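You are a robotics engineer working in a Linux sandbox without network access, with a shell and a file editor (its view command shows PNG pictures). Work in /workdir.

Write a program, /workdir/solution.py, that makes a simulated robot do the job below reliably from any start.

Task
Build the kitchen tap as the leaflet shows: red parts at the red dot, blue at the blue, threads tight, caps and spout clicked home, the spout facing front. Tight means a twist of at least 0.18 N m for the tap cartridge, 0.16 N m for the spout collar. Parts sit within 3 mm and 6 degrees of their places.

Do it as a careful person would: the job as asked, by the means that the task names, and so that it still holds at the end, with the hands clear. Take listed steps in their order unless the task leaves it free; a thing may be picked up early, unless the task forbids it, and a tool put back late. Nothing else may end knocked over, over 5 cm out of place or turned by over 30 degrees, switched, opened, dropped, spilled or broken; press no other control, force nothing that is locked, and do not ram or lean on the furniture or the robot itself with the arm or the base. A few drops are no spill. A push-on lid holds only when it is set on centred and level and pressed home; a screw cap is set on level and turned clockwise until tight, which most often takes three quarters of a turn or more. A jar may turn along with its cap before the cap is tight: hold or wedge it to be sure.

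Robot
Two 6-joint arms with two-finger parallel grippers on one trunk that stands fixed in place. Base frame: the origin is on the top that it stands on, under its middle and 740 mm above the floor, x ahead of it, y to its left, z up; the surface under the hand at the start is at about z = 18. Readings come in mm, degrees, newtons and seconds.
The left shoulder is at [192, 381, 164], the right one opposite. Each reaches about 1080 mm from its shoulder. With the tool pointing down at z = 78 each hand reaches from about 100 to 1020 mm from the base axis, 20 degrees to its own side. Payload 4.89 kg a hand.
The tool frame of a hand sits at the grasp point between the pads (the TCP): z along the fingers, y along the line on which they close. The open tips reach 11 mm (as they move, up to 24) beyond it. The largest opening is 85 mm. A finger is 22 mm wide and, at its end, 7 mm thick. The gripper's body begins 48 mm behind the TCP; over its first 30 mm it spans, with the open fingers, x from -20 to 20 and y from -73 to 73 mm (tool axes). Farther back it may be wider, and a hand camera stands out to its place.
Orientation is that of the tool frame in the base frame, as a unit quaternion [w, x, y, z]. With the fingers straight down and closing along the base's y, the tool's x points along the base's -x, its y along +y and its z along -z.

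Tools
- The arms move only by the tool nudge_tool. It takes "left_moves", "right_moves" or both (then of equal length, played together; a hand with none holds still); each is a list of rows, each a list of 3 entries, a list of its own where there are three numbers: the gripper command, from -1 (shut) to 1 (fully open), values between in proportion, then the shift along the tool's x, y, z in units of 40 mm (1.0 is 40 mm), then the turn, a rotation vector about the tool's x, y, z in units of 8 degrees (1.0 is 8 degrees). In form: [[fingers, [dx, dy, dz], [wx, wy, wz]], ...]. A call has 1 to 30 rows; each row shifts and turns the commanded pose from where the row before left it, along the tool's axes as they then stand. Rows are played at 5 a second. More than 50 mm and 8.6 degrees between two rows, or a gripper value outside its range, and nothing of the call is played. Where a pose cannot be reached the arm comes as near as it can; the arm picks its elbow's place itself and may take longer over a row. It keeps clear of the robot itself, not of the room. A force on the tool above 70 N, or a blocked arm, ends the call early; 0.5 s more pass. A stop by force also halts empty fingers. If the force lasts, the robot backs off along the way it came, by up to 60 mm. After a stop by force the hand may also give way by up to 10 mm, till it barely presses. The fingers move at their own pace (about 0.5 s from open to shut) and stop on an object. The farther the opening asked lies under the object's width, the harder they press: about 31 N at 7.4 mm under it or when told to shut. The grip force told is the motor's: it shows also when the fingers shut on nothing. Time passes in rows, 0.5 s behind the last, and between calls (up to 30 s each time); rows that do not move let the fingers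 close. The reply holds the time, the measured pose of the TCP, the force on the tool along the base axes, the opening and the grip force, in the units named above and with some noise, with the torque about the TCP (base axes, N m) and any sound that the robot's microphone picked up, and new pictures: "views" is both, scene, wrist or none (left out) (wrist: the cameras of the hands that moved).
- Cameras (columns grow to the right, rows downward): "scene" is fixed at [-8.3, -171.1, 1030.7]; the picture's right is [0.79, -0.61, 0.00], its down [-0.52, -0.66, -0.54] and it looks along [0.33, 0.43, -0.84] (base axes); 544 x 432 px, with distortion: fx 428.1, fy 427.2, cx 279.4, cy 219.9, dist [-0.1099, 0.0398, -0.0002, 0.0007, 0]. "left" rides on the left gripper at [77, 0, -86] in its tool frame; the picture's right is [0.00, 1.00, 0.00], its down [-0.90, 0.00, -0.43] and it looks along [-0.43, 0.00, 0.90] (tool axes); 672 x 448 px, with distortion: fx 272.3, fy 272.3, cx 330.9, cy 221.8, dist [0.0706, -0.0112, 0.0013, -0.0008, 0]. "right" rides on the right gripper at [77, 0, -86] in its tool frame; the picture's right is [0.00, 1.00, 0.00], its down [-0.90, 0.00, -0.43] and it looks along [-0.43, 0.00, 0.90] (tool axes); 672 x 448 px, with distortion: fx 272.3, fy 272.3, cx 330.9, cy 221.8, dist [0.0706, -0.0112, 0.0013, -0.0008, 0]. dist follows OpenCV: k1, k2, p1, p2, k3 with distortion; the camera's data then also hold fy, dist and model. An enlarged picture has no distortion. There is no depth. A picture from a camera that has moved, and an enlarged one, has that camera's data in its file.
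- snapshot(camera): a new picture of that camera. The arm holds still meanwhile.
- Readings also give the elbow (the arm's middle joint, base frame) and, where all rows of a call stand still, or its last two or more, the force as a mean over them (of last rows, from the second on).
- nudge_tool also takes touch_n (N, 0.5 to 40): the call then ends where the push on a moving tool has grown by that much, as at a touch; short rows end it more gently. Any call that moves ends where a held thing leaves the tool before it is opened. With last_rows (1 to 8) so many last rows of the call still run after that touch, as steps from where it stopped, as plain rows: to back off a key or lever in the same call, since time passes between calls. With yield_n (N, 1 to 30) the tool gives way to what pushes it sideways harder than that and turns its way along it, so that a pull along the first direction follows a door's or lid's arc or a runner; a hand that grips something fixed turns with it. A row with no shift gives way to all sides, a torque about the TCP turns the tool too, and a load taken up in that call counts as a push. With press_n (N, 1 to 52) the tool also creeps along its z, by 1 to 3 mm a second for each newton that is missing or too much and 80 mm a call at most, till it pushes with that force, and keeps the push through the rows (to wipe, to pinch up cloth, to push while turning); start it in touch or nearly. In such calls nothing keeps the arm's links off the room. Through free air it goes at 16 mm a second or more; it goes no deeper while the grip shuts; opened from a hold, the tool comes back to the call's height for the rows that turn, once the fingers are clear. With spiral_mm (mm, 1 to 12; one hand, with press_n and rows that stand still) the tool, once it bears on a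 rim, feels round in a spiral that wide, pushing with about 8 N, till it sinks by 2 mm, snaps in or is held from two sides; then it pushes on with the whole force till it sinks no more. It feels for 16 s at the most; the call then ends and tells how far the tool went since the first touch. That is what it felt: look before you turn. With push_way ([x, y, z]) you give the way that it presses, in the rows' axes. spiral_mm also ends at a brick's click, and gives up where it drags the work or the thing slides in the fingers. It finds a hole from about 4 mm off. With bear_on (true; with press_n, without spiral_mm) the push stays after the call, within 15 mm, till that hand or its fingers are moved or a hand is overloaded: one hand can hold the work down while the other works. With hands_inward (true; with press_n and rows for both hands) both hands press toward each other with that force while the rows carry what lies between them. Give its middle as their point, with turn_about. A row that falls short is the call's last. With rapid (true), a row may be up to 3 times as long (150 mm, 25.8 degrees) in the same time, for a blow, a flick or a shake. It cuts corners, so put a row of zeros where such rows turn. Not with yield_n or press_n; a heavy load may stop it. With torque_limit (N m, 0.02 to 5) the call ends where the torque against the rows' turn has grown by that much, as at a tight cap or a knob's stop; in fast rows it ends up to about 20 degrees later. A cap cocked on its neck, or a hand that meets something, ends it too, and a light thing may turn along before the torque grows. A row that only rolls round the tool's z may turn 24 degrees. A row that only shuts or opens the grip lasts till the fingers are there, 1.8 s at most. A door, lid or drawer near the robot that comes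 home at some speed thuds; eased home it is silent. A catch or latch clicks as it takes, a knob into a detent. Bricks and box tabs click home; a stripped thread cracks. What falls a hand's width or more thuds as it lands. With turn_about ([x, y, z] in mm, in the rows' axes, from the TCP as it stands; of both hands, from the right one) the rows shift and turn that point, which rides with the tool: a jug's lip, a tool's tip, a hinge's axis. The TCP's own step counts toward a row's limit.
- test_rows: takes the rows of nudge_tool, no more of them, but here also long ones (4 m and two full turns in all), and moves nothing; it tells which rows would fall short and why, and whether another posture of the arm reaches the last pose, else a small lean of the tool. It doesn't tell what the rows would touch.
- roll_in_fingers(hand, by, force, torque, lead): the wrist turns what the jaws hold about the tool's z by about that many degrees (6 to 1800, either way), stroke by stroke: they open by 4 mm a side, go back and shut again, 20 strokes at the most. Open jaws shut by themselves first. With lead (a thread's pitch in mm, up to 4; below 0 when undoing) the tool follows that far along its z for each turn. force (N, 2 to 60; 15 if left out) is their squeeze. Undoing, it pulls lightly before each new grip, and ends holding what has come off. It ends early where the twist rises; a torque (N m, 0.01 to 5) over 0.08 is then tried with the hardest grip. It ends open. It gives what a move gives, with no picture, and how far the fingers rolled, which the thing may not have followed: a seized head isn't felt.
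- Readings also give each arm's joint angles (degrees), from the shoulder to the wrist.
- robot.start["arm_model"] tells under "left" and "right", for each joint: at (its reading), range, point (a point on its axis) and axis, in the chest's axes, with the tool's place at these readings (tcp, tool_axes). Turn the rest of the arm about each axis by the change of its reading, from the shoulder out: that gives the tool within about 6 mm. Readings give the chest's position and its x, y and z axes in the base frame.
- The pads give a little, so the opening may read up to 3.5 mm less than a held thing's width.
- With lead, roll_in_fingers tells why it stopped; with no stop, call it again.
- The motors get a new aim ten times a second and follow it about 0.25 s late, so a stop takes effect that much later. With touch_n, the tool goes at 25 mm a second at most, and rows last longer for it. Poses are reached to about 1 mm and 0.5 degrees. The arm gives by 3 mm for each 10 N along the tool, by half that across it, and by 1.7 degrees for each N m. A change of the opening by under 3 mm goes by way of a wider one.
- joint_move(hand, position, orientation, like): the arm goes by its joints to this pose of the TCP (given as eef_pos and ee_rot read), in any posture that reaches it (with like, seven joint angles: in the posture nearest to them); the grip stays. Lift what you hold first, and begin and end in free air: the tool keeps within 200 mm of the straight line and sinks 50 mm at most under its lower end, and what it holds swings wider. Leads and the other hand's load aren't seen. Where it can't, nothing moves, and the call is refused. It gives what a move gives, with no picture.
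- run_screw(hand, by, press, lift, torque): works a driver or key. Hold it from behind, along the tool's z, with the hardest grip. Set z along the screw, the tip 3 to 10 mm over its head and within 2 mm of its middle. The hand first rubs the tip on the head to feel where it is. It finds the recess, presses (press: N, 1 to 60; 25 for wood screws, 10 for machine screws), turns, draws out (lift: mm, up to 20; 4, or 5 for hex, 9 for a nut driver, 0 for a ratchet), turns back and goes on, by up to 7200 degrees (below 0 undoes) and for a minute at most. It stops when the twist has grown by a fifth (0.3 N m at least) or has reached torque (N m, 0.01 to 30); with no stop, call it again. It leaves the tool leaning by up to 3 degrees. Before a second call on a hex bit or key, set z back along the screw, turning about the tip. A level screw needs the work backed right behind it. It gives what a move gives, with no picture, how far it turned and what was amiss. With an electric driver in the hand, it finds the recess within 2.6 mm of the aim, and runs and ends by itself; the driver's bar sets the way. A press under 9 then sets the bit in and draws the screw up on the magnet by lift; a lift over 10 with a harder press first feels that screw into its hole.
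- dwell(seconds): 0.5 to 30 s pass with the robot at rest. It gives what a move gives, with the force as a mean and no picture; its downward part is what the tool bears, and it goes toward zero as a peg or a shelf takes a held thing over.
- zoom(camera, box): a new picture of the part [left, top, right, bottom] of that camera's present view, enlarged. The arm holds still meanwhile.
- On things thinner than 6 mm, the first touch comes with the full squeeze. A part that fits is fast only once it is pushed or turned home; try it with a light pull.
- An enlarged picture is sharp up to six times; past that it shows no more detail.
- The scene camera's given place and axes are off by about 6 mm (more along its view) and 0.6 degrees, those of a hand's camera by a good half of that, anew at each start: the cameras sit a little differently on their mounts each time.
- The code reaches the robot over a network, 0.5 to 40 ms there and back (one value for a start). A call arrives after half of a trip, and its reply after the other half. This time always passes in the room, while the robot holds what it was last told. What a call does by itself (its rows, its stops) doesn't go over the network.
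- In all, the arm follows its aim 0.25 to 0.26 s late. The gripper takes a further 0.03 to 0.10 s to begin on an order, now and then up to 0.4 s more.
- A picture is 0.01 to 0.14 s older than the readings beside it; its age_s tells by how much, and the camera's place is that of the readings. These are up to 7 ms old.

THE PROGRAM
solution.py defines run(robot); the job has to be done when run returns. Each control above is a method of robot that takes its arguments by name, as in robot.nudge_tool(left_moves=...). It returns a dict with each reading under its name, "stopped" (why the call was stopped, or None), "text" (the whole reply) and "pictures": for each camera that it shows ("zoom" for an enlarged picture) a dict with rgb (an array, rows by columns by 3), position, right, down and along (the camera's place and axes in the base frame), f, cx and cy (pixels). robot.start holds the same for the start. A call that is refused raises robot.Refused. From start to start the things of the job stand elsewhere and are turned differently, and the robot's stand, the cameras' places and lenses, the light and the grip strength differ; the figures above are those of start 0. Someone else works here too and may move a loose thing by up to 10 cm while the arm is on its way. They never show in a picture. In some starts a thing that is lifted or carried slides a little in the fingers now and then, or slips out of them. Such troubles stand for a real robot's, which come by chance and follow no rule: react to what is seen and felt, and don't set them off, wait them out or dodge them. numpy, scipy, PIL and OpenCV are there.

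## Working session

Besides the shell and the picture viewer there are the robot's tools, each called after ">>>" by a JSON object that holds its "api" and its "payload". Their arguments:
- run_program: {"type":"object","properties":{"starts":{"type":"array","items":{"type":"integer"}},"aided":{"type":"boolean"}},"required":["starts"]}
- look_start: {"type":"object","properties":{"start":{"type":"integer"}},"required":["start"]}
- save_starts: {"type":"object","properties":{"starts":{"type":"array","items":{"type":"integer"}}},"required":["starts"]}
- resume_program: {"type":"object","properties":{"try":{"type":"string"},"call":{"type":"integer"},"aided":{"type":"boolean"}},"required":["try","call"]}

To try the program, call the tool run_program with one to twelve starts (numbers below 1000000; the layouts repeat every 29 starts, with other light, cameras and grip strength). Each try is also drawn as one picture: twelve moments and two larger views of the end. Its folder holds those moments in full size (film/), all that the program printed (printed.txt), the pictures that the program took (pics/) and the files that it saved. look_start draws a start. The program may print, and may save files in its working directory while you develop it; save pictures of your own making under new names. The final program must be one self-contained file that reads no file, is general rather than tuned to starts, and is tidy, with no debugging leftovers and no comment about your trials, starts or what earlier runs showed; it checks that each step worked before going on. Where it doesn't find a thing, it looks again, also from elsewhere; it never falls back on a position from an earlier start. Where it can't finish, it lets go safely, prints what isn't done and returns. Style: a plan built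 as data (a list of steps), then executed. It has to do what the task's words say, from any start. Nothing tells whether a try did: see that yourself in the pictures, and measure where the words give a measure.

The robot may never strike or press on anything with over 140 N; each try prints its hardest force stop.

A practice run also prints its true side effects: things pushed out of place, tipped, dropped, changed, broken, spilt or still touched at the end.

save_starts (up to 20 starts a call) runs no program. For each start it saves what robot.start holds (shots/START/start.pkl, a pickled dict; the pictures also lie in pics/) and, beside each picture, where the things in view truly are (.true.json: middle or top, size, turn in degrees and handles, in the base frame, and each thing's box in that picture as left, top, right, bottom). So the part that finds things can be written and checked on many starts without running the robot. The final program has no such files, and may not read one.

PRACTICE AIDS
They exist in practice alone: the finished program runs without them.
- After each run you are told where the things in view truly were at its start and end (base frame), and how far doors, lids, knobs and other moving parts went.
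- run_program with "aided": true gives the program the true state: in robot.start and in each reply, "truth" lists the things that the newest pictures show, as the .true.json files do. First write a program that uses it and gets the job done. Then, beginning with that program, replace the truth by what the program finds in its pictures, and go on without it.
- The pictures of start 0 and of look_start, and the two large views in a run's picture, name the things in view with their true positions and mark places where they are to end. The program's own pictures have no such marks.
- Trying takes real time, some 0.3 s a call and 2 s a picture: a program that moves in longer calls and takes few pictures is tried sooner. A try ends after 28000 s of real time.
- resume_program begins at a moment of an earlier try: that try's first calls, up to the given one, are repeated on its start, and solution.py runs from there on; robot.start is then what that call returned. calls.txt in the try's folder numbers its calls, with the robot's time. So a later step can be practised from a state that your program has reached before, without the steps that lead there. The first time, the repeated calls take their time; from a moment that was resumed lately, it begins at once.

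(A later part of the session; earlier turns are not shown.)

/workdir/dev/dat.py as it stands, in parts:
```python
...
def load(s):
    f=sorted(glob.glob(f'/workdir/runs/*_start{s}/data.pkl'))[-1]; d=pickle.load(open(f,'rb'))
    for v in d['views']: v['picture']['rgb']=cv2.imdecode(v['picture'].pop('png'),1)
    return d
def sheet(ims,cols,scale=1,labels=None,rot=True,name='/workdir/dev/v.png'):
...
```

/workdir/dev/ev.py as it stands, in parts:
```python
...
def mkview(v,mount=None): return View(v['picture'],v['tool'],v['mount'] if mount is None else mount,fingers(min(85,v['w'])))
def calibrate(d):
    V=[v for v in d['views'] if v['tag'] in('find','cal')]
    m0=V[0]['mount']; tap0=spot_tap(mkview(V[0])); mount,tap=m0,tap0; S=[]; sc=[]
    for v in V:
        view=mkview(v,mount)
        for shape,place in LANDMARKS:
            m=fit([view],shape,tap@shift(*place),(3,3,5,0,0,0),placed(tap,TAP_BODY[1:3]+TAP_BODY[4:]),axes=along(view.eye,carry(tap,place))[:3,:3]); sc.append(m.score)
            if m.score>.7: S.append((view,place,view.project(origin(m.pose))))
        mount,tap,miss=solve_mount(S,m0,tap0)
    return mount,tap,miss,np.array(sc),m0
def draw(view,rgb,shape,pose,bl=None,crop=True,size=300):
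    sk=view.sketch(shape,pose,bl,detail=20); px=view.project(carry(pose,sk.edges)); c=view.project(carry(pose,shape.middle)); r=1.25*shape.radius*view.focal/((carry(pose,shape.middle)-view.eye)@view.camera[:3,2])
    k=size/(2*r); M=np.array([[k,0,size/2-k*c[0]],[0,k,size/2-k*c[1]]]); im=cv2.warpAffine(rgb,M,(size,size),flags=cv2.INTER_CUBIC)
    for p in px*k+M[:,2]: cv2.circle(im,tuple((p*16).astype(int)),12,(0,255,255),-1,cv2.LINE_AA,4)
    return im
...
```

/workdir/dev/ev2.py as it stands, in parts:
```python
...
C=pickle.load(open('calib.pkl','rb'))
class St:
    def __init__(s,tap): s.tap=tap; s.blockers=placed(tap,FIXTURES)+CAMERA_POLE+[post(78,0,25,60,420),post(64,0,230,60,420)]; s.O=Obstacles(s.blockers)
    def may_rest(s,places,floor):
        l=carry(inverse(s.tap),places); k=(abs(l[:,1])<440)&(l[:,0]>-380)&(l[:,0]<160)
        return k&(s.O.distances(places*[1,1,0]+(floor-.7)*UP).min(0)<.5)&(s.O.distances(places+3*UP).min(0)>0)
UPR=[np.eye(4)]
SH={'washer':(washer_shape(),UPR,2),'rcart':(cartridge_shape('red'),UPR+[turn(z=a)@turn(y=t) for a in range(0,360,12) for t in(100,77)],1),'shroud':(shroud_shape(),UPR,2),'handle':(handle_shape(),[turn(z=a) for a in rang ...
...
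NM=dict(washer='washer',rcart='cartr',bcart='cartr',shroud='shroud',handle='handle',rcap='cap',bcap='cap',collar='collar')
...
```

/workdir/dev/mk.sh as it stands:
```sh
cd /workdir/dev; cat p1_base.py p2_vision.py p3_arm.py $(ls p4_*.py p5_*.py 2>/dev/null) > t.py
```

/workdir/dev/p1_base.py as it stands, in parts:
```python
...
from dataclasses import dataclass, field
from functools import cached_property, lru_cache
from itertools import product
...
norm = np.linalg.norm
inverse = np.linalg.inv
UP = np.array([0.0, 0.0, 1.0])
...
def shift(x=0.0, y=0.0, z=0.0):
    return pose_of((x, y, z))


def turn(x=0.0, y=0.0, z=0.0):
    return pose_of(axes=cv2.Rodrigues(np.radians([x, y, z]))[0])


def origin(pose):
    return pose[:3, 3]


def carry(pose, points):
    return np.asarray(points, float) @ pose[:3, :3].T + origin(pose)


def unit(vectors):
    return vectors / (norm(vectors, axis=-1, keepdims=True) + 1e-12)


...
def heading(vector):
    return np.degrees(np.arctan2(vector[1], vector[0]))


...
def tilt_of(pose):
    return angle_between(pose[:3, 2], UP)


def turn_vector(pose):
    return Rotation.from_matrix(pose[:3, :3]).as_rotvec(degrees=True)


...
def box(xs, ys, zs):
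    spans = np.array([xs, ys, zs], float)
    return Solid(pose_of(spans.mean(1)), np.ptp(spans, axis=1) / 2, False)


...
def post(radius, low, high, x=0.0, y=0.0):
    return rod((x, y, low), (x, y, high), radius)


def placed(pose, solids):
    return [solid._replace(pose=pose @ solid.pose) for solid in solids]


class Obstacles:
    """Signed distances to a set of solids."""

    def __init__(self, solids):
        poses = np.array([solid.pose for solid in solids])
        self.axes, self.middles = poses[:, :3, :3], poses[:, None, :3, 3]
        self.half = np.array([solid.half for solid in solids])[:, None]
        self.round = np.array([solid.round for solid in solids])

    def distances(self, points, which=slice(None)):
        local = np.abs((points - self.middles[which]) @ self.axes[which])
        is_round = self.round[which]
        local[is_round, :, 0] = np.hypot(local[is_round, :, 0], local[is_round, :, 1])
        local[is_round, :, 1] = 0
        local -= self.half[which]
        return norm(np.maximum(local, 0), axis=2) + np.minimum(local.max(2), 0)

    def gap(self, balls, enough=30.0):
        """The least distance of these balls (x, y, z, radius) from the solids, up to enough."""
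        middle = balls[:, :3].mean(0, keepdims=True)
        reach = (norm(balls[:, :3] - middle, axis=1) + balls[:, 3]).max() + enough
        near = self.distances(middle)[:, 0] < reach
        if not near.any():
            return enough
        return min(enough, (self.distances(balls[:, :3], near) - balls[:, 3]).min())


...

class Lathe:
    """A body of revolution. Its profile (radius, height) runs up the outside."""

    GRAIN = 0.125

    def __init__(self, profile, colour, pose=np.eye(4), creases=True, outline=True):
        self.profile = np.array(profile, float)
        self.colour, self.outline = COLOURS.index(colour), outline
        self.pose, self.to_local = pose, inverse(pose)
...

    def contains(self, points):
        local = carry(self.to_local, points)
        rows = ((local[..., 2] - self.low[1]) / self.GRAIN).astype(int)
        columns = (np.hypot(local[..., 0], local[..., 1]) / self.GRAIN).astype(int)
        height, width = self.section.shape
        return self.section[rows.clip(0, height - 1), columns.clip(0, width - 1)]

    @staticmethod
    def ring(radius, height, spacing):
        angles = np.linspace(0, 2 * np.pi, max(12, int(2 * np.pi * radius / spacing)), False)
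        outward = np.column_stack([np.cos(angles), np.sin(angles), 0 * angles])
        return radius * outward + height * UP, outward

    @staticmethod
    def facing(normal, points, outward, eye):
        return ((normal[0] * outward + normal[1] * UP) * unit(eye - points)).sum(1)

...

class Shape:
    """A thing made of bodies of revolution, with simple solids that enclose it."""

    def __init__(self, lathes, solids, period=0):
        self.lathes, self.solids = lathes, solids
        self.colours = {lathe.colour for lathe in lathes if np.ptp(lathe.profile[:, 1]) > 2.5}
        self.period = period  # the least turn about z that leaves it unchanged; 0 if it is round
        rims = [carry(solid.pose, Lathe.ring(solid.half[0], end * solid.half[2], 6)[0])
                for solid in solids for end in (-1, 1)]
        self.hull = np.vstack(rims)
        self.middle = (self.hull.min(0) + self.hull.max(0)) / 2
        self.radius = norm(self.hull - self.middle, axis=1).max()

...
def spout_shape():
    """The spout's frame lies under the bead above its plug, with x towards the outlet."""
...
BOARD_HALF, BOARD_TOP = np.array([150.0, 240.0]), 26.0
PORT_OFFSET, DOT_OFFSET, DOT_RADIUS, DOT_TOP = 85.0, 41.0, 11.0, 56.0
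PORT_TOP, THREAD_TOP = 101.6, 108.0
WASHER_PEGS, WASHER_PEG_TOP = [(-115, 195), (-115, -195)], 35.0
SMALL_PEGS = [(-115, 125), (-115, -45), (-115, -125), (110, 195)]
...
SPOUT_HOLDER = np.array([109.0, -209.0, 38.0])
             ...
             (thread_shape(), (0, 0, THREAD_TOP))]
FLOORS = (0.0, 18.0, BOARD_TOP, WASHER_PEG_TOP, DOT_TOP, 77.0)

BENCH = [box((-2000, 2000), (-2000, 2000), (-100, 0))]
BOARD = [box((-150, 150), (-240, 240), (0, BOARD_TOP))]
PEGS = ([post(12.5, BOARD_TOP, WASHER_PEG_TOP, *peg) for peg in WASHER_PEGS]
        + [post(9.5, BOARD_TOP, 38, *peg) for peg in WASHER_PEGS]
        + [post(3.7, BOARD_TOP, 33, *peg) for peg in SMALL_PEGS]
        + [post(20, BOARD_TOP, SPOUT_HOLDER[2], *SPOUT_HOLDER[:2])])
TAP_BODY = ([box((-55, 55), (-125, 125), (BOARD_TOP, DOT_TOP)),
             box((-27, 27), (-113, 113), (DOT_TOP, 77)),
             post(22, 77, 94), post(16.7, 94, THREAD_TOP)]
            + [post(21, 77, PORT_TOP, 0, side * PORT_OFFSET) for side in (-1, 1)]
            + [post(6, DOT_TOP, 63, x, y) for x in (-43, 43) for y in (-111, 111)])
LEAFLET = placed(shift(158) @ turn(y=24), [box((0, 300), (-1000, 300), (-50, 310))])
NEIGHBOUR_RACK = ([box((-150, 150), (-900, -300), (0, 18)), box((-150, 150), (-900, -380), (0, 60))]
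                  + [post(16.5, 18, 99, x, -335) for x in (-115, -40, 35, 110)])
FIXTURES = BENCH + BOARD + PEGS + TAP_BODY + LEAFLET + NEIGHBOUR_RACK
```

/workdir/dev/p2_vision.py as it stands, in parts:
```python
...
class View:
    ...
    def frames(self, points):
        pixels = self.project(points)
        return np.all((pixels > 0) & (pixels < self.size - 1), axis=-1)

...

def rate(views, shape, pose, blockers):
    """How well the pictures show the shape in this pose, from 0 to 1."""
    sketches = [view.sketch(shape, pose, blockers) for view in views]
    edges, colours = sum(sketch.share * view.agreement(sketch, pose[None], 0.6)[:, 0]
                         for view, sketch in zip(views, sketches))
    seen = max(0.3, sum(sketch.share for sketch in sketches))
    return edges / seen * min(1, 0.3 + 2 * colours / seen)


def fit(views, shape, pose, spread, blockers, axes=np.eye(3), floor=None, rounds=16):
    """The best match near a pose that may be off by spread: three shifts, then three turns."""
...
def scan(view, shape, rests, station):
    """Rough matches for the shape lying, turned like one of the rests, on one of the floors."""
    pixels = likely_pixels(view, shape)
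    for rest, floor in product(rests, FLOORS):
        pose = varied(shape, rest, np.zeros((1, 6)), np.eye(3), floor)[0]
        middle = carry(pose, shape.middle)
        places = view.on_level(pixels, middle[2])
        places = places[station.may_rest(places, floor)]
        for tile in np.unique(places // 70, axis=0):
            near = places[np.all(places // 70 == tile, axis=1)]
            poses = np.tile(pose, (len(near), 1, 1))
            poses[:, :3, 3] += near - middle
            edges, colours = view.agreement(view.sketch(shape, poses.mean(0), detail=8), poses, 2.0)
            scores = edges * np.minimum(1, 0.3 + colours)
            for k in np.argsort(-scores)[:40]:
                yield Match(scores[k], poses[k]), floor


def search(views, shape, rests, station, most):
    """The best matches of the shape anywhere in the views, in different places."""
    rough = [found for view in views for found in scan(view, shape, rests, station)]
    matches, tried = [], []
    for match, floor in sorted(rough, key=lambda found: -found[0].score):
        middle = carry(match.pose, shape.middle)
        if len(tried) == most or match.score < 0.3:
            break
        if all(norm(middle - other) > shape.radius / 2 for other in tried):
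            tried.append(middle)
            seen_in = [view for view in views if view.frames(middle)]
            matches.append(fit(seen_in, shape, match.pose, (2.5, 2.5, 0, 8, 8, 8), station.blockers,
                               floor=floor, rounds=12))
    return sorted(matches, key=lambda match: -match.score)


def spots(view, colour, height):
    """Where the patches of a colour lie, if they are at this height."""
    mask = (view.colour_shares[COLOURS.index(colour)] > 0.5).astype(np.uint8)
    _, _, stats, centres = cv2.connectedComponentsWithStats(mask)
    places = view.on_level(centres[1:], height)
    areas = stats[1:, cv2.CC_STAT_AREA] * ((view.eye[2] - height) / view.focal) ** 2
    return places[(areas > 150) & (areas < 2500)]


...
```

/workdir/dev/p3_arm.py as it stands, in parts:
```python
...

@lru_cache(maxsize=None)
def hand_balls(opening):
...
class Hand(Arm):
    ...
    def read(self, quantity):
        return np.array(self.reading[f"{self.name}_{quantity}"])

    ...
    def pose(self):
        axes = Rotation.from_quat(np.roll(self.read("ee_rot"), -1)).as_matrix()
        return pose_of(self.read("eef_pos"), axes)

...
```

View /workdir/dev/v.png

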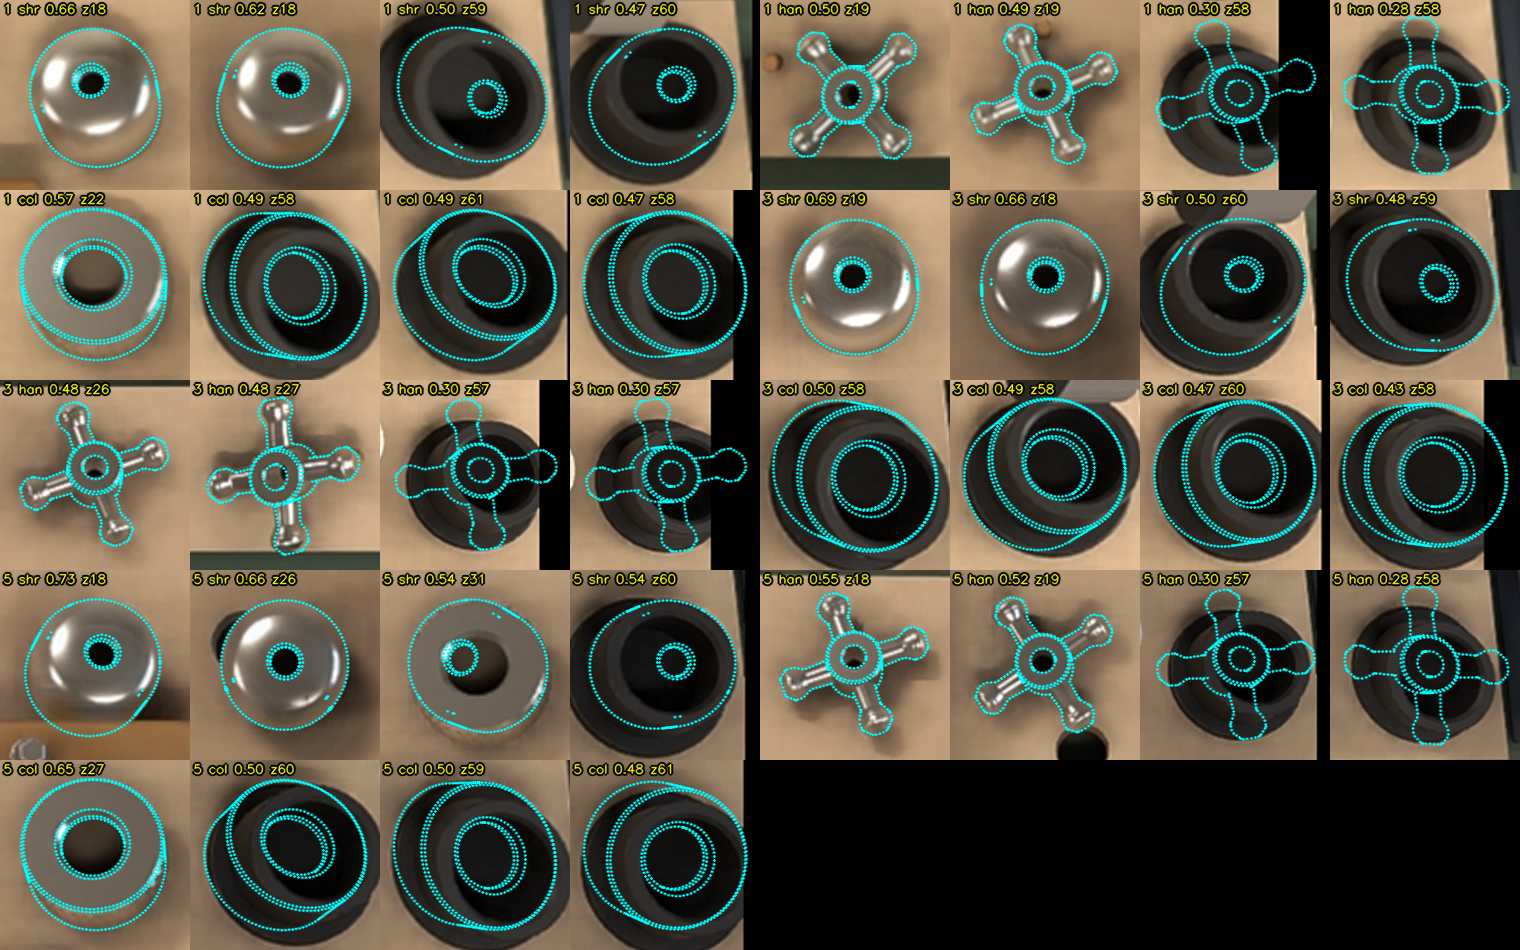

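```bash
cd /workdir/dev; python3 - <<'E'
s=open('p1_base.py').read()
a=s.index('    def __init__(self, solids):\n        poses'); b=s.index('    def gap(self, balls')
s=s[:a]+'''    def __init__(self, solids):
        self.to_local = inverse([solid.pose for solid in solids])[:, :3]
        self.half = np.array([solid.half for solid in solids])[..., None]
        self.round = np.array([solid.round for solid in solids])

    def distances(self, points, which=slice(None)):
        """The distance of each point from each solid, one row for a solid."""
        local = np.abs(self.to_local[which] @ np.vstack([points.T, np.ones(len(points))]))
        is_round = self.round[which]
        local[is_round, 0] = np.hypot(local[is_round, 0], local[is_round, 1])
        local[is_round, 1] = 0
        local -= self.half[which]
        return norm(np.maximum(local, 0), axis=1) + np.minimum(local.max(1), 0)

'''+s[b:]
a=s.index('    @staticmethod\n    def ring'); b=s.index('class Shape:')
s=s[:a]+'''    @cache
    def rims(self, spacing):
        """Points round each corner of the profile, their tangents, both normals, and if sharp."""
        rims = []
        for k, corner in enumerate(self.profile[1:-1]):
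            planes = half_planes(corner[0], spacing)
            rims.append((corner @ planes, np.cross(UP, planes[:, 0]), self.normals[k] @ planes,
                         self.normals[k + 1] @ planes, np.full(len(planes), self.sharp[k])))
        return [np.concatenate(column) for column in zip(*rims)]

    @cache
    def skin(self, spacing):
        """Points spread over the outer surface, and their normals."""
        rings = [(np.zeros((0, 3)), np.zeros((0, 3)))]
        for start, end, normal in zip(self.profile, self.profile[1:], self.normals):
            if norm(end - start) > 2.5 and normal[0] > -0.5:
                for point in spaced(start, end, np.ceil(norm(end - start) / spacing)):
                    planes = half_planes(point[0], spacing)
                    rings.append((point @ planes, normal @ planes))
        return [np.concatenate(column) for column in zip(*rings)]

    def edges(self, eye, spacing):
        """Points and tangents of the creases and the outline, as seen from eye."""
        eye = carry(self.to_local, eye)
        points, tangents = [np.zeros((0, 3))], [np.zeros((0, 3))]
        if len(self.sharp):
            rim, runs, *normals, sharp = self.rims(spacing)
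            below, above = ((normal * (eye - rim)).sum(1) > 0 for normal in normals)
            shown = np.where(sharp, below | above, below ^ above)
            points, tangents = [rim[shown]], [runs[shown]]
        for start, end, (out, up) in zip(self.profile, self.profile[1:], self.normals):
            lean, scale = out * start[0] - up * (eye[2] - start[1]), out * np.hypot(*eye[:2])
            if abs(lean) < abs(scale):
                steps = spaced(start, end, round(norm(end - start) / spacing))
                for side in (-1, 1):
                    angle = np.arctan2(eye[1], eye[0]) + side * np.arccos(lean / scale)
                    plane = np.array([[np.cos(angle), np.sin(angle), 0], UP])
                    points.append(steps @ plane)
                    tangents.append((0 * steps + [-up, out]) @ plane)
        return carry(self.pose, np.vstack(points)), np.vstack(tangents) @ self.pose[:3, :3].T

    def faces(self, eye, spacing):
        """Points of the surface that is turned towards eye."""
        points, normals = self.skin(spacing)
        facing = (normals * unit(carry(self.to_local, eye) - points)).sum(1)
        return carry(self.pose, points[facing > 0.45])


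'''+s[b:]
s=s.replace('''class Lathe:''','''def half_planes(radius, spacing):
    """Matrices that take (radius, height) to points spread round the z axis."""
    angles = np.linspace(0, 2 * np.pi, max(12, int(2 * np.pi * radius / spacing)), endpoint=False)
    return np.array([[[np.cos(angle), np.sin(angle), 0], UP] for angle in angles])


def spaced(start, end, count):
    return start + np.outer((np.arange(count) + 0.5) / max(count, 1), end - start)


class Lathe:''')
s=s.replace('''carry(solid.pose, Lathe.ring(solid.half[0], end * solid.half[2], 6)[0])''','''carry(solid.pose, solid.half[1:] * [1, end] @ half_planes(solid.half[1], 6))''')
s=s.replace('from functools import cached_property, lru_cache','from functools import cache, cached_property')
a=s.index('FLOORS = ')
s=s[:a]+'''
BENCH = [box((-2000, 2000), (-2000, 2000), (-100, 0))]
BOARD = [box((-150, 150), (-240, 240), (0, BOARD_TOP))]
WASHER_SEATS = [post(12.5, BOARD_TOP, WASHER_PEG_TOP, *peg) for peg in WASHER_PEGS]
PEGS = ([post(9.5, BOARD_TOP, 38, *peg) for peg in WASHER_PEGS]
        + [post(3.7, BOARD_TOP, 33, *peg) for peg in SMALL_PEGS])
HOLDER = [post(20, BOARD_TOP, SPOUT_HOLDER[2], *SPOUT_HOLDER[:2])]
BLOCK = [box((-55, 55), (-125, 125), (BOARD_TOP, DOT_TOP))]
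DECK = [box((-27, 27), (-113, 113), (DOT_TOP, 77))]
SIDE_PORTS = [post(21, 77, PORT_TOP, 0, side * PORT_OFFSET) for side in (-1, 1)]
MIDDLE_PORT = [post(22, 77, 94), post(16.7, 94, THREAD_TOP)]
BOLTS = [post(6, DOT_TOP, 63, x, y) for x in (-43, 43) for y in (-111, 111)]
LEAFLET = placed(shift(158) @ turn(y=24), [box((0, 300), (-1000, 300), (-50, 310))])
RACK = [box((-150, 150), (-900, -300), (0, 18))]
ON_RACK = ([box((-150, 150), (-900, -380), (18, 60))]
           + [post(16.5, 18, 99, x, -335) for x in (-115, -40, 35, 110)])
SUPPORTS = BENCH + RACK + BOARD + WASHER_SEATS + BLOCK + DECK
UPRIGHTS = HOLDER + SIDE_PORTS + MIDDLE_PORT + BOLTS + LEAFLET + ON_RACK
FIXTURES = SUPPORTS + UPRIGHTS + PEGS
FLOORS = np.array([solid.pose[2, 3] + solid.half[2] for solid in SUPPORTS])
'''
open('p1_base.py','w').write(s)
s=open('p3_arm.py').read()
s=s.replace('@lru_cache(maxsize=None)','@cache')
open('p3_arm.py','w').write(s)
s=open('p2_vision.py').read()
s=s.replace('product(rests, FLOORS)','product(rests, station.floors)')
open('p2_vision.py','w').write(s)
s=open('ev.py').read()
s=s.replace('TAP_BODY[1:3]+TAP_BODY[4:]','DECK+SIDE_PORTS+MIDDLE_PORT[:1]')
open('ev.py','w').write(s)
s=open('ev2.py').read()
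s=s.replace("; s.O=Obstacles(s.blockers)","; s.O=Obstacles(placed(tap,UPRIGHTS)+s.blockers[-3:]); s.S=Obstacles(placed(tap,SUPPORTS)); s.floors=[0,18,26,35]")
s=s.replace("return k&(s.O.distances(places*[1,1,0]+(floor-.7)*UP).min(0)<.5)&(s.O.distances(places+3*UP).min(0)>0)","return k&(abs(s.S.distances(places*[1,1,0]+(floor+1)*UP).min(0)-1)<.9)&(s.O.distances(places).min(0)>5)")
open('ev2.py','w').write(s)
E
sh mk.sh; export OMP_NUM_THREADS=1; (python3 ev2.py 1 2 3 5 6 & python3 ev2.py 7 11 23 26 28; wait)
```

```text
1 12  washer: 0.73 0.70(t4/0) x0.00 rcart: 0.68 x0.37 shroud: 0.69(e1.7)(t4/0) 0.60 x0.60 handle: 0.49(t4/0) 0.48(e1.7)(t6/0) x0.00 rcap: 0.72(e2.0)(t8/0) 0.71(e1.6)(t6/0) x0.77 bcap: 0.93 0.91 x0.59 collar: 0.62 x0.43 bcart: 0.69 x0.00
2 19  washer: 0.77 0.75 x0.00 rcart: 0.58 x0.34 shroud: 0.57(e2.0) 0.54(e1.9)(t5/0) x0.61 handle: 0.55 0.50 x0.26 rcap: 0.79 x0.68 bcap: 0.92(e2.0)(t6/0) x0.67 collar: 0.57 x0.42 bcart: 0.71(e2.0) x0.00
3 15  washer: 0.76 0.74(e1.8)(t8/0) x0.00 rcart: 0.37 x0.00 shroud: 0.75 0.67 x0.62 handle: 0.48 0.48 x0.00 rcap: 0.86 x0.35 bcap: 0.92 0.92 x0.71 collar: 0.69(e2.3) x0.42 bcart: 0.72 x0.00
5 12  washer: 0.77 0.77(t5/0) 0.76(e3.2)(t13/0) x0.00 rcart: 0.72 x0.00 shroud: 0.72 0.64 x0.61 handle: 0.54 0.52 x0.00 rcap: 0.90(e1.6)(t5/0) x0.67 bcap: 0.87(t6/20) x0.37 collar: 0.65 x0.48 bcart: 0.42 x0.00
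6 12  washer: 0.75 0.73(e2.0)(t9/0) x0.00 rcart: 0.74 x0.00 shroud: 0.75 0.63 x0.51 handle: 0.53 0.51 x0.27 rcap: 0.86 x0.63 bcap: 0.94(e1.6) 0.91(e1.6) x0.57 collar: 0.63 x0.38 bcart: 0.76 x0.00
7 18  washer: 0.76 0.76(e1.8)(t8/0) x0.00 rcart: 0.68 x0.00 shroud: 0.66 0.63 x0.53 handle: 0.55(t4/0) 0.53(t6/0) x0.23 rcap: 0.87(e1.9)(t4/20) x0.60 bcap: 0.90 x0.69 collar: 0.69 x0.45 bcart: 0.74 x0.00
11 22  washer: 0.78(e3.3)(t14/0) 0.76(e4.6)(t18/0) x0.00 rcart: 0.66 x0.36 shroud: 0.64 0.50(e1.7) x0.61 handle: 0.62 0.52 x0.28 rcap: 0.79 x0.70 bcap: 0.74(e1.7)(t12/24) x0.34 collar: 0.61 x0.49 bcart: 0.39 x0.00
23 20  washer: 0.76(e4.4)(t18/0) 0.75(e3.6)(t15/0) x0.00 rcart: 0.59 x0.40 shroud: 0.71(e2.1)(t6/0) 0.56 x0.63 handle: 0.60(t14/21) 0.49(e1.8) x0.31 rcap: 0.84 0.77 x0.65 bcap: 0.90 x0.72 collar: 0.64 x0.42 bcart: 0.68 x0.00
26 20  washer: 0.78(e2.7)(t11/0) 0.76 x0.00 rcart: 0.63 x0.25 shroud: 0.82 0.68 x0.66 handle: 0.55 0.54 x0.30 rcap: 0.74(t5/0) x0.47 bcap: 0.94(e1.6) 0.94(e1.7) x0.58 collar: 0.74(e2.1) x0.43 bcart: 0.65 x0.45
28 18  washer: 0.79(t6/0) 0.77 x0.00 rcart: 0.72 x0.00 shroud: 0.69(e2.4)(t5/0) 0.59(e2.7)(t8/0) x0.67 handle: 0.57 0.53(t5/0) x0.27 rcap: 0.91 0.58(e3.7)(t19/0) x0.59 bcap: 0.86(e2.0)(t8/0) 0.86(e2.1)(t8/0) x0.55 collar: 0.68(e2.1)(t5/0) x0.44 bcart: 0.59 x0.35
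```

```bash
cd /workdir/dev; python3 - <<'E'
s=open('p2_vision.py').read()
a=s.index('    matches, tried = [], []'); b=s.index('def spots(')
s=s[:a]+'''    matches, tried = [], []
    for match, floor in sorted(rough, key=lambda found: -found[0].score):
        if len(tried) == most or match.score < 0.3:
            break
        if all(mismatch(shape, match.pose, other) > shape.radius / 2 for other in tried):
            tried.append(match.pose)
            seen_in = [view for view in views if view.frames(carry(match.pose, shape.middle))]
            sway = 0 if abs(match.pose[2, 2]) == 1 else 6
            matches.append(fit(seen_in, shape, match.pose, (2.5, 2.5, 0, sway, sway, 6),
                               station.blockers, floor=floor, rounds=12))
    return sorted(matches, key=lambda match: -match.score)


'''+s[b:]
s=s.replace('''def rate(views''','''def mismatch(shape, pose, other):
    """How far the shape's axis in one pose is from its axis in the other, at the worse end."""
    ends = shape.middle + np.outer([-1, 1], UP) * shape.radius
    return norm(carry(pose, ends) - carry(other, ends), axis=1).max()


def rate(views''')
open('p2_vision.py','w').write(s)
E
sh mk.sh; export OMP_NUM_THREADS=1; (python3 ev2.py 1 2 3 5 6 & python3 ev2.py 7 11 23 26 28; wait)
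cat > ev3.py <<'E'
from ev2 import *
R={**pickle.load(open('/tmp/sv1.pkl','rb')),**pickle.load(open('/tmp/sv7.pkl','rb'))}
def cases(starts=(1,2,3,5,6,7,11,23,26,28)):
    for s in starts:
        d=load(s); mount,tap=C[s]; st=St(tap); G={}
        for v in d['views']:
            if v['tag']=='part': G.setdefault(tuple(v['thing']['centre']),[]).append(v)
        for c,vs in G.items():
            th=vs[0]['thing']; o=[(sc,n,p) for n in SH if NM[n] in th['name'] for sc,p in R[s,n] if norm(carry(p,SH[n][0].middle)-c)<8]
            if o: _,n,p=max(o,key=lambda a:a[0]); yield s,n,p,th,vs,mount,st
if __name__=='__main__':
  ims={};out={}
  for s,n,p,th,vs,mount,st in cases():
    V=[mkview(v,mount) for v in vs]; sh=SH[n][0]; fl=35 if n=='washer' else 0 if 'cart' in n else 26
    m=fit(V,sh,p,(2,2,.4,10,10,6),st.blockers,floor=fl,rounds=20); m1=fit(V[-1:],sh,p,(2,2,0,10,10,6),st.blockers,floor=fl,rounds=20)
    e=carry(m.pose,sh.middle)-th['centre']
    out.setdefault(NM[n],[]).append((m.score,*e,tilt_of(m.pose)-th['tilt'],m1.score,mismatch(sh,m.pose,m1.pose)))
    if th['tilt']>2 or abs(tilt_of(m.pose)-th['tilt'])>4: print(s,n,len(V),th['tilt'],np.array(out[NM[n]][-1]))
    ims.setdefault(NM[n],[]).append((th['tilt'],[draw(a,b['picture']['rgb'],sh,m.pose,size=400) for a,b in zip(V,vs)]))
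  for n,a in out.items(): a=np.array(a); print(n,len(a),np.median(a,0),'sd',a.std(0),'min',a[:,0].min().round(2))
  sheet([i for n in ims for i in max(ims[n],key=lambda a:(len(a[1]),a[0]))[1]],4)
E
python3 ev3.py
```

```text
1 11  washer: 0.73 0.69 x0.00 rcart: 0.67 0.66 x0.34 shroud: 0.64 0.59(e1.6) x0.61 handle: 0.47 0.46 x0.00 rcap: 0.66 0.66 x0.75 bcap: 0.88 0.86 x0.49 collar: 0.59 x0.40 bcart: 0.66 x0.00
2 19  washer: 0.76(e1.5) 0.76 x0.00 rcart: 0.57 0.57 x0.33 shroud: 0.57 0.49 x0.60 handle: 0.52 0.49 x0.26 rcap: 0.77 0.75 x0.50 bcap: 0.79(e1.9) x0.62 collar: 0.58 x0.42 bcart: 0.70(e2.1) x0.00
3 17  washer: 0.77 0.74 x0.00 rcart: 0.37 x0.00 shroud: 0.72 0.66 x0.54 handle: 0.48 0.47(t0/6) x0.00 rcap: 0.84 x0.27 bcap: 0.87 0.87 x0.55 collar: 0.66 x0.39 bcart: 0.75 x0.00
5 13  washer: 0.77 0.76 0.76 x0.00 rcart: 0.70 x0.00 shroud: 0.68 0.66 x0.63 handle: 0.53 0.52 x0.00 rcap: 0.80 x0.64 bcap: 0.75(e2.6)(t0/20) x0.30 collar: 0.65 x0.42 bcart: 0.41 x0.00
6 14  washer: 0.75 0.75 x0.00 rcart: 0.73 x0.00 shroud: 0.74 0.63 x0.50 handle: 0.52 0.49 x0.21 rcap: 0.84 x0.60 bcap: 0.86 0.86 x0.57 collar: 0.62 x0.36 bcart: 0.77 x0.00
7 18  washer: 0.78 0.76 x0.00 rcart: 0.69 x0.00 shroud: 0.64 0.57 x0.49 handle: 0.54 0.51 x0.23 rcap: 0.87(e2.5)(t0/20) x0.61 bcap: 0.87 x0.62 collar: 0.66 x0.43 bcart: 0.73 x0.00
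11 23  washer: 0.76 0.74 x0.00 rcart: 0.66 0.65 x0.32 shroud: 0.58 0.50(e1.5) x0.63 handle: 0.61 0.50 x0.25 rcap: 0.80 x0.66 bcap: 0.58(e3.9)(t0/24) x0.28 collar: 0.60 x0.38 bcart: 0.38 x0.00
23 22  washer: 0.74 0.73 x0.00 rcart: 0.60 0.58 x0.32 shroud: 0.64 0.57 x0.62 handle: 0.48(e1.5) 0.45(e3.7)(t0/21) x0.27 rcap: 0.79 0.77 x0.48 bcap: 0.86 x0.66 collar: 0.64 x0.39 bcart: 0.63 x0.00
26 22  washer: 0.77 0.77 x0.00 rcart: 0.64 x0.22 shroud: 0.79 0.69 x0.65 handle: 0.55 0.53 x0.27 rcap: 0.72 x0.41 bcap: 0.92 0.92 x0.53 collar: 0.71 x0.43 bcart: 0.64 0.57(e3.2)(t89/77) x0.40
28 18  washer: 0.77 0.77 x0.00 rcart: 0.64 x0.00 shroud: 0.67 0.57 x0.64 handle: 0.55 0.51 x0.24 rcap: 0.85 0.84 x0.61 bcap: 0.81 0.81 x0.50 collar: 0.65 x0.42 bcart: 0.59 0.57(e1.6)(t77/73) x0.34
1 rcart 1 100 [ 0.83  0.5   0.48 -0.63  1.81  0.81  0.88]
2 rcart 2 100 [ 0.82 -0.43 -0.26 -0.14 -0.38  0.82  1.  ]
3 handle 1 6 [ 0.9   0.25  0.18 -0.26 -0.26  0.89  0.35]
5 bcap 2 20 [ 0.94 -0.24  0.2   0.25 -0.66  0.95  0.88]
7 rcap 2 20 [ 0.94  0.59  0.51  0.07 -2.27  0.96  0.39]
11 rcart 2 100 [ 0.82 -0.21  0.31 -0.11  0.15  0.83  1.52]
11 bcap 2 24 [ 0.92  0.25 -0.18 -1.17 -6.64  0.96  0.68]
23 rcart 2 100 [ 0.8   0.11  0.27 -0.33  1.05  0.83  1.2 ]
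23 handle 2 21 [ 0.85 -0.03 -0.3   0.02 -1.25  0.84  0.88]
26 bcart 2 77 [ 0.84  0.09 -0.36  0.22  0.14  0.88  0.25]
28 bcart 1 73 [ 0.84  0.13 -0.03 -0.68  1.4   0.83  0.38]
cartr 10 [ 0.83  0.1   0.21 -0.12  0.17  0.84  0.83] sd [0.01 0.31 0.28 0.27 0.65 0.02 0.4 ] min 0.8
handle 13 [ 0.9   0.08 -0.04  0.02  0.31  0.89  0.6 ] sd [0.03 0.26 0.31 0.36 0.69 0.03 0.23] min 0.85
shroud 11 [ 0.9   0.11 -0.07  0.69  1.06  0.91  0.82] sd [0.02 0.33 0.23 0.42 0.68 0.03 0.36] min 0.88
cap 11 [0.92 0.17 0.2  0.27 2.33 0.95 1.06] sd [0.02 0.28 0.26 0.47 2.89 0.01 0.6 ] min 0.9
collar 5 [ 0.94 -0.09  0.35  0.3   0.73  0.94  0.29] sd [0.01 0.14 0.34 0.18 0.31 0.03 0.1 ] min 0.92
washer 13 [ 0.87  0.08 -0.01 -0.86  0.48  0.88  0.77] sd [0.01 0.21 0.12 0.32 0.82 0.01 0.34] min 0.85
```

View /workdir/dev/v.png

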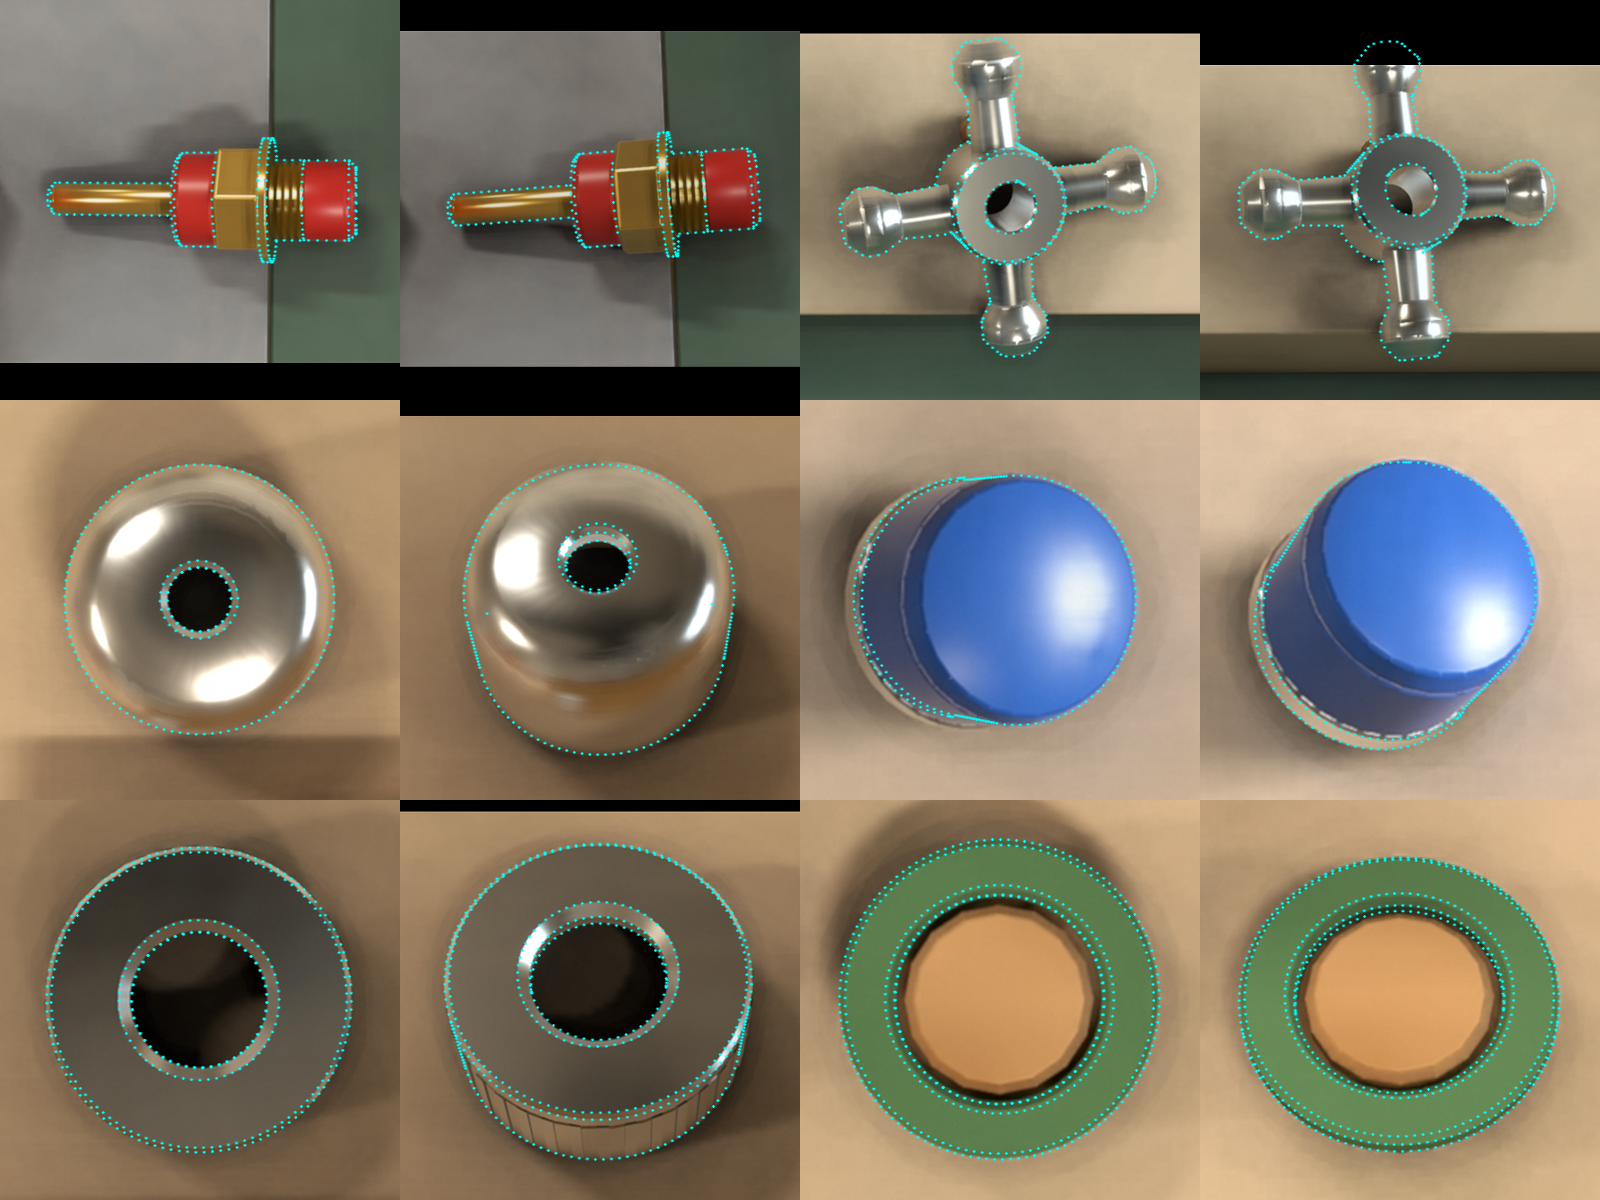

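```bash
cd /workdir/dev; export OMP_NUM_THREADS=1; cat > /tmp/e5.py <<'E'
from ev3 import *
ims=[]
V=pickle.load(open('/workdir/runs/009_start0/views.pkl','rb')); print([v['tag'] for v in V])
for v in V:
    if 'cap' in v['tag']: ims.append(v['rgb'])
V=pickle.load(open('/workdir/runs/010_start0/views.pkl','rb')); print([v['tag'] for v in V])
ims+=[v['rgb'] for v in V if 'sp' in v['tag']][:3]
sh=spout_shape()
for s in (1,2,3,5,6,7,11,23,26,28):
    d=load(s); mount,tap=C[s]; st=St(tap); vs=[v for v in d['views'] if v['tag']=='part' and v['thing']['name']=='tap spout']; V=[mkview(v,mount) for v in vs]
    m=fit(V,sh,tap@shift(*SPOUT_HOLDER)@turn(z=-40),(1,1,1,2,2,5),st.blockers,rounds=20); l=inverse(tap)@m.pose
    print(s,round(m.score,2),origin(l),heading(l[:3,0]).round(1),turn_vector(turn(z=-heading(l[:3,0]))@l))
    if s in(1,23): ims+=[draw(a,b['picture']['rgb'],sh,m.pose,size=672)[112:-112] for a,b in zip(V,vs)]
sheet(ims,3,.8)
E
python3 - < /tmp/e5.py
```

```text
['washer', 'washer_done', 'cart', 'cart_done', 'shroud', 'shroud_done', 'handle', 'handle_done', 'cap', 'cap_done', 'collar', 'collar_done']
['a', 'b', 'c', 'd', 'e']
1 0.36 [ 107.12 -208.3    41.  ] -41.0 [-0.86  2.61  0.02]
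2 0.36 [ 112.35 -210.34   37.62] -40.6 [-0.42 -1.16 -0.  ]
3 0.47 [ 114.7  -206.59   38.51] -40.6 [ 1.36  0.69 -0.01]
5 0.48 [ 113.73 -209.54   36.47] -40.7 [ 0.89 -0.71  0.01]
6 0.49 [ 111.   -209.5    42.74] -40.8 [-0.01  1.77  0.  ]
7 0.36 [ 106.77 -207.21   40.69] -41.0 [-0.64  2.01  0.01]
11 0.36 [ 108.4  -206.21   38.6 ] -40.8 [ 0.2   1.76 -0.  ]
23 0.35 [ 107.78 -206.9    39.08] -41.3 [-0.26  1.52  0.  ]
26 0.33 [ 106.98 -205.24   41.24] -41.5 [-0.26  2.19  0.01]
28 0.34 [ 108.61 -207.47   41.22] -40.6 [-0.35  2.73  0.01]
```

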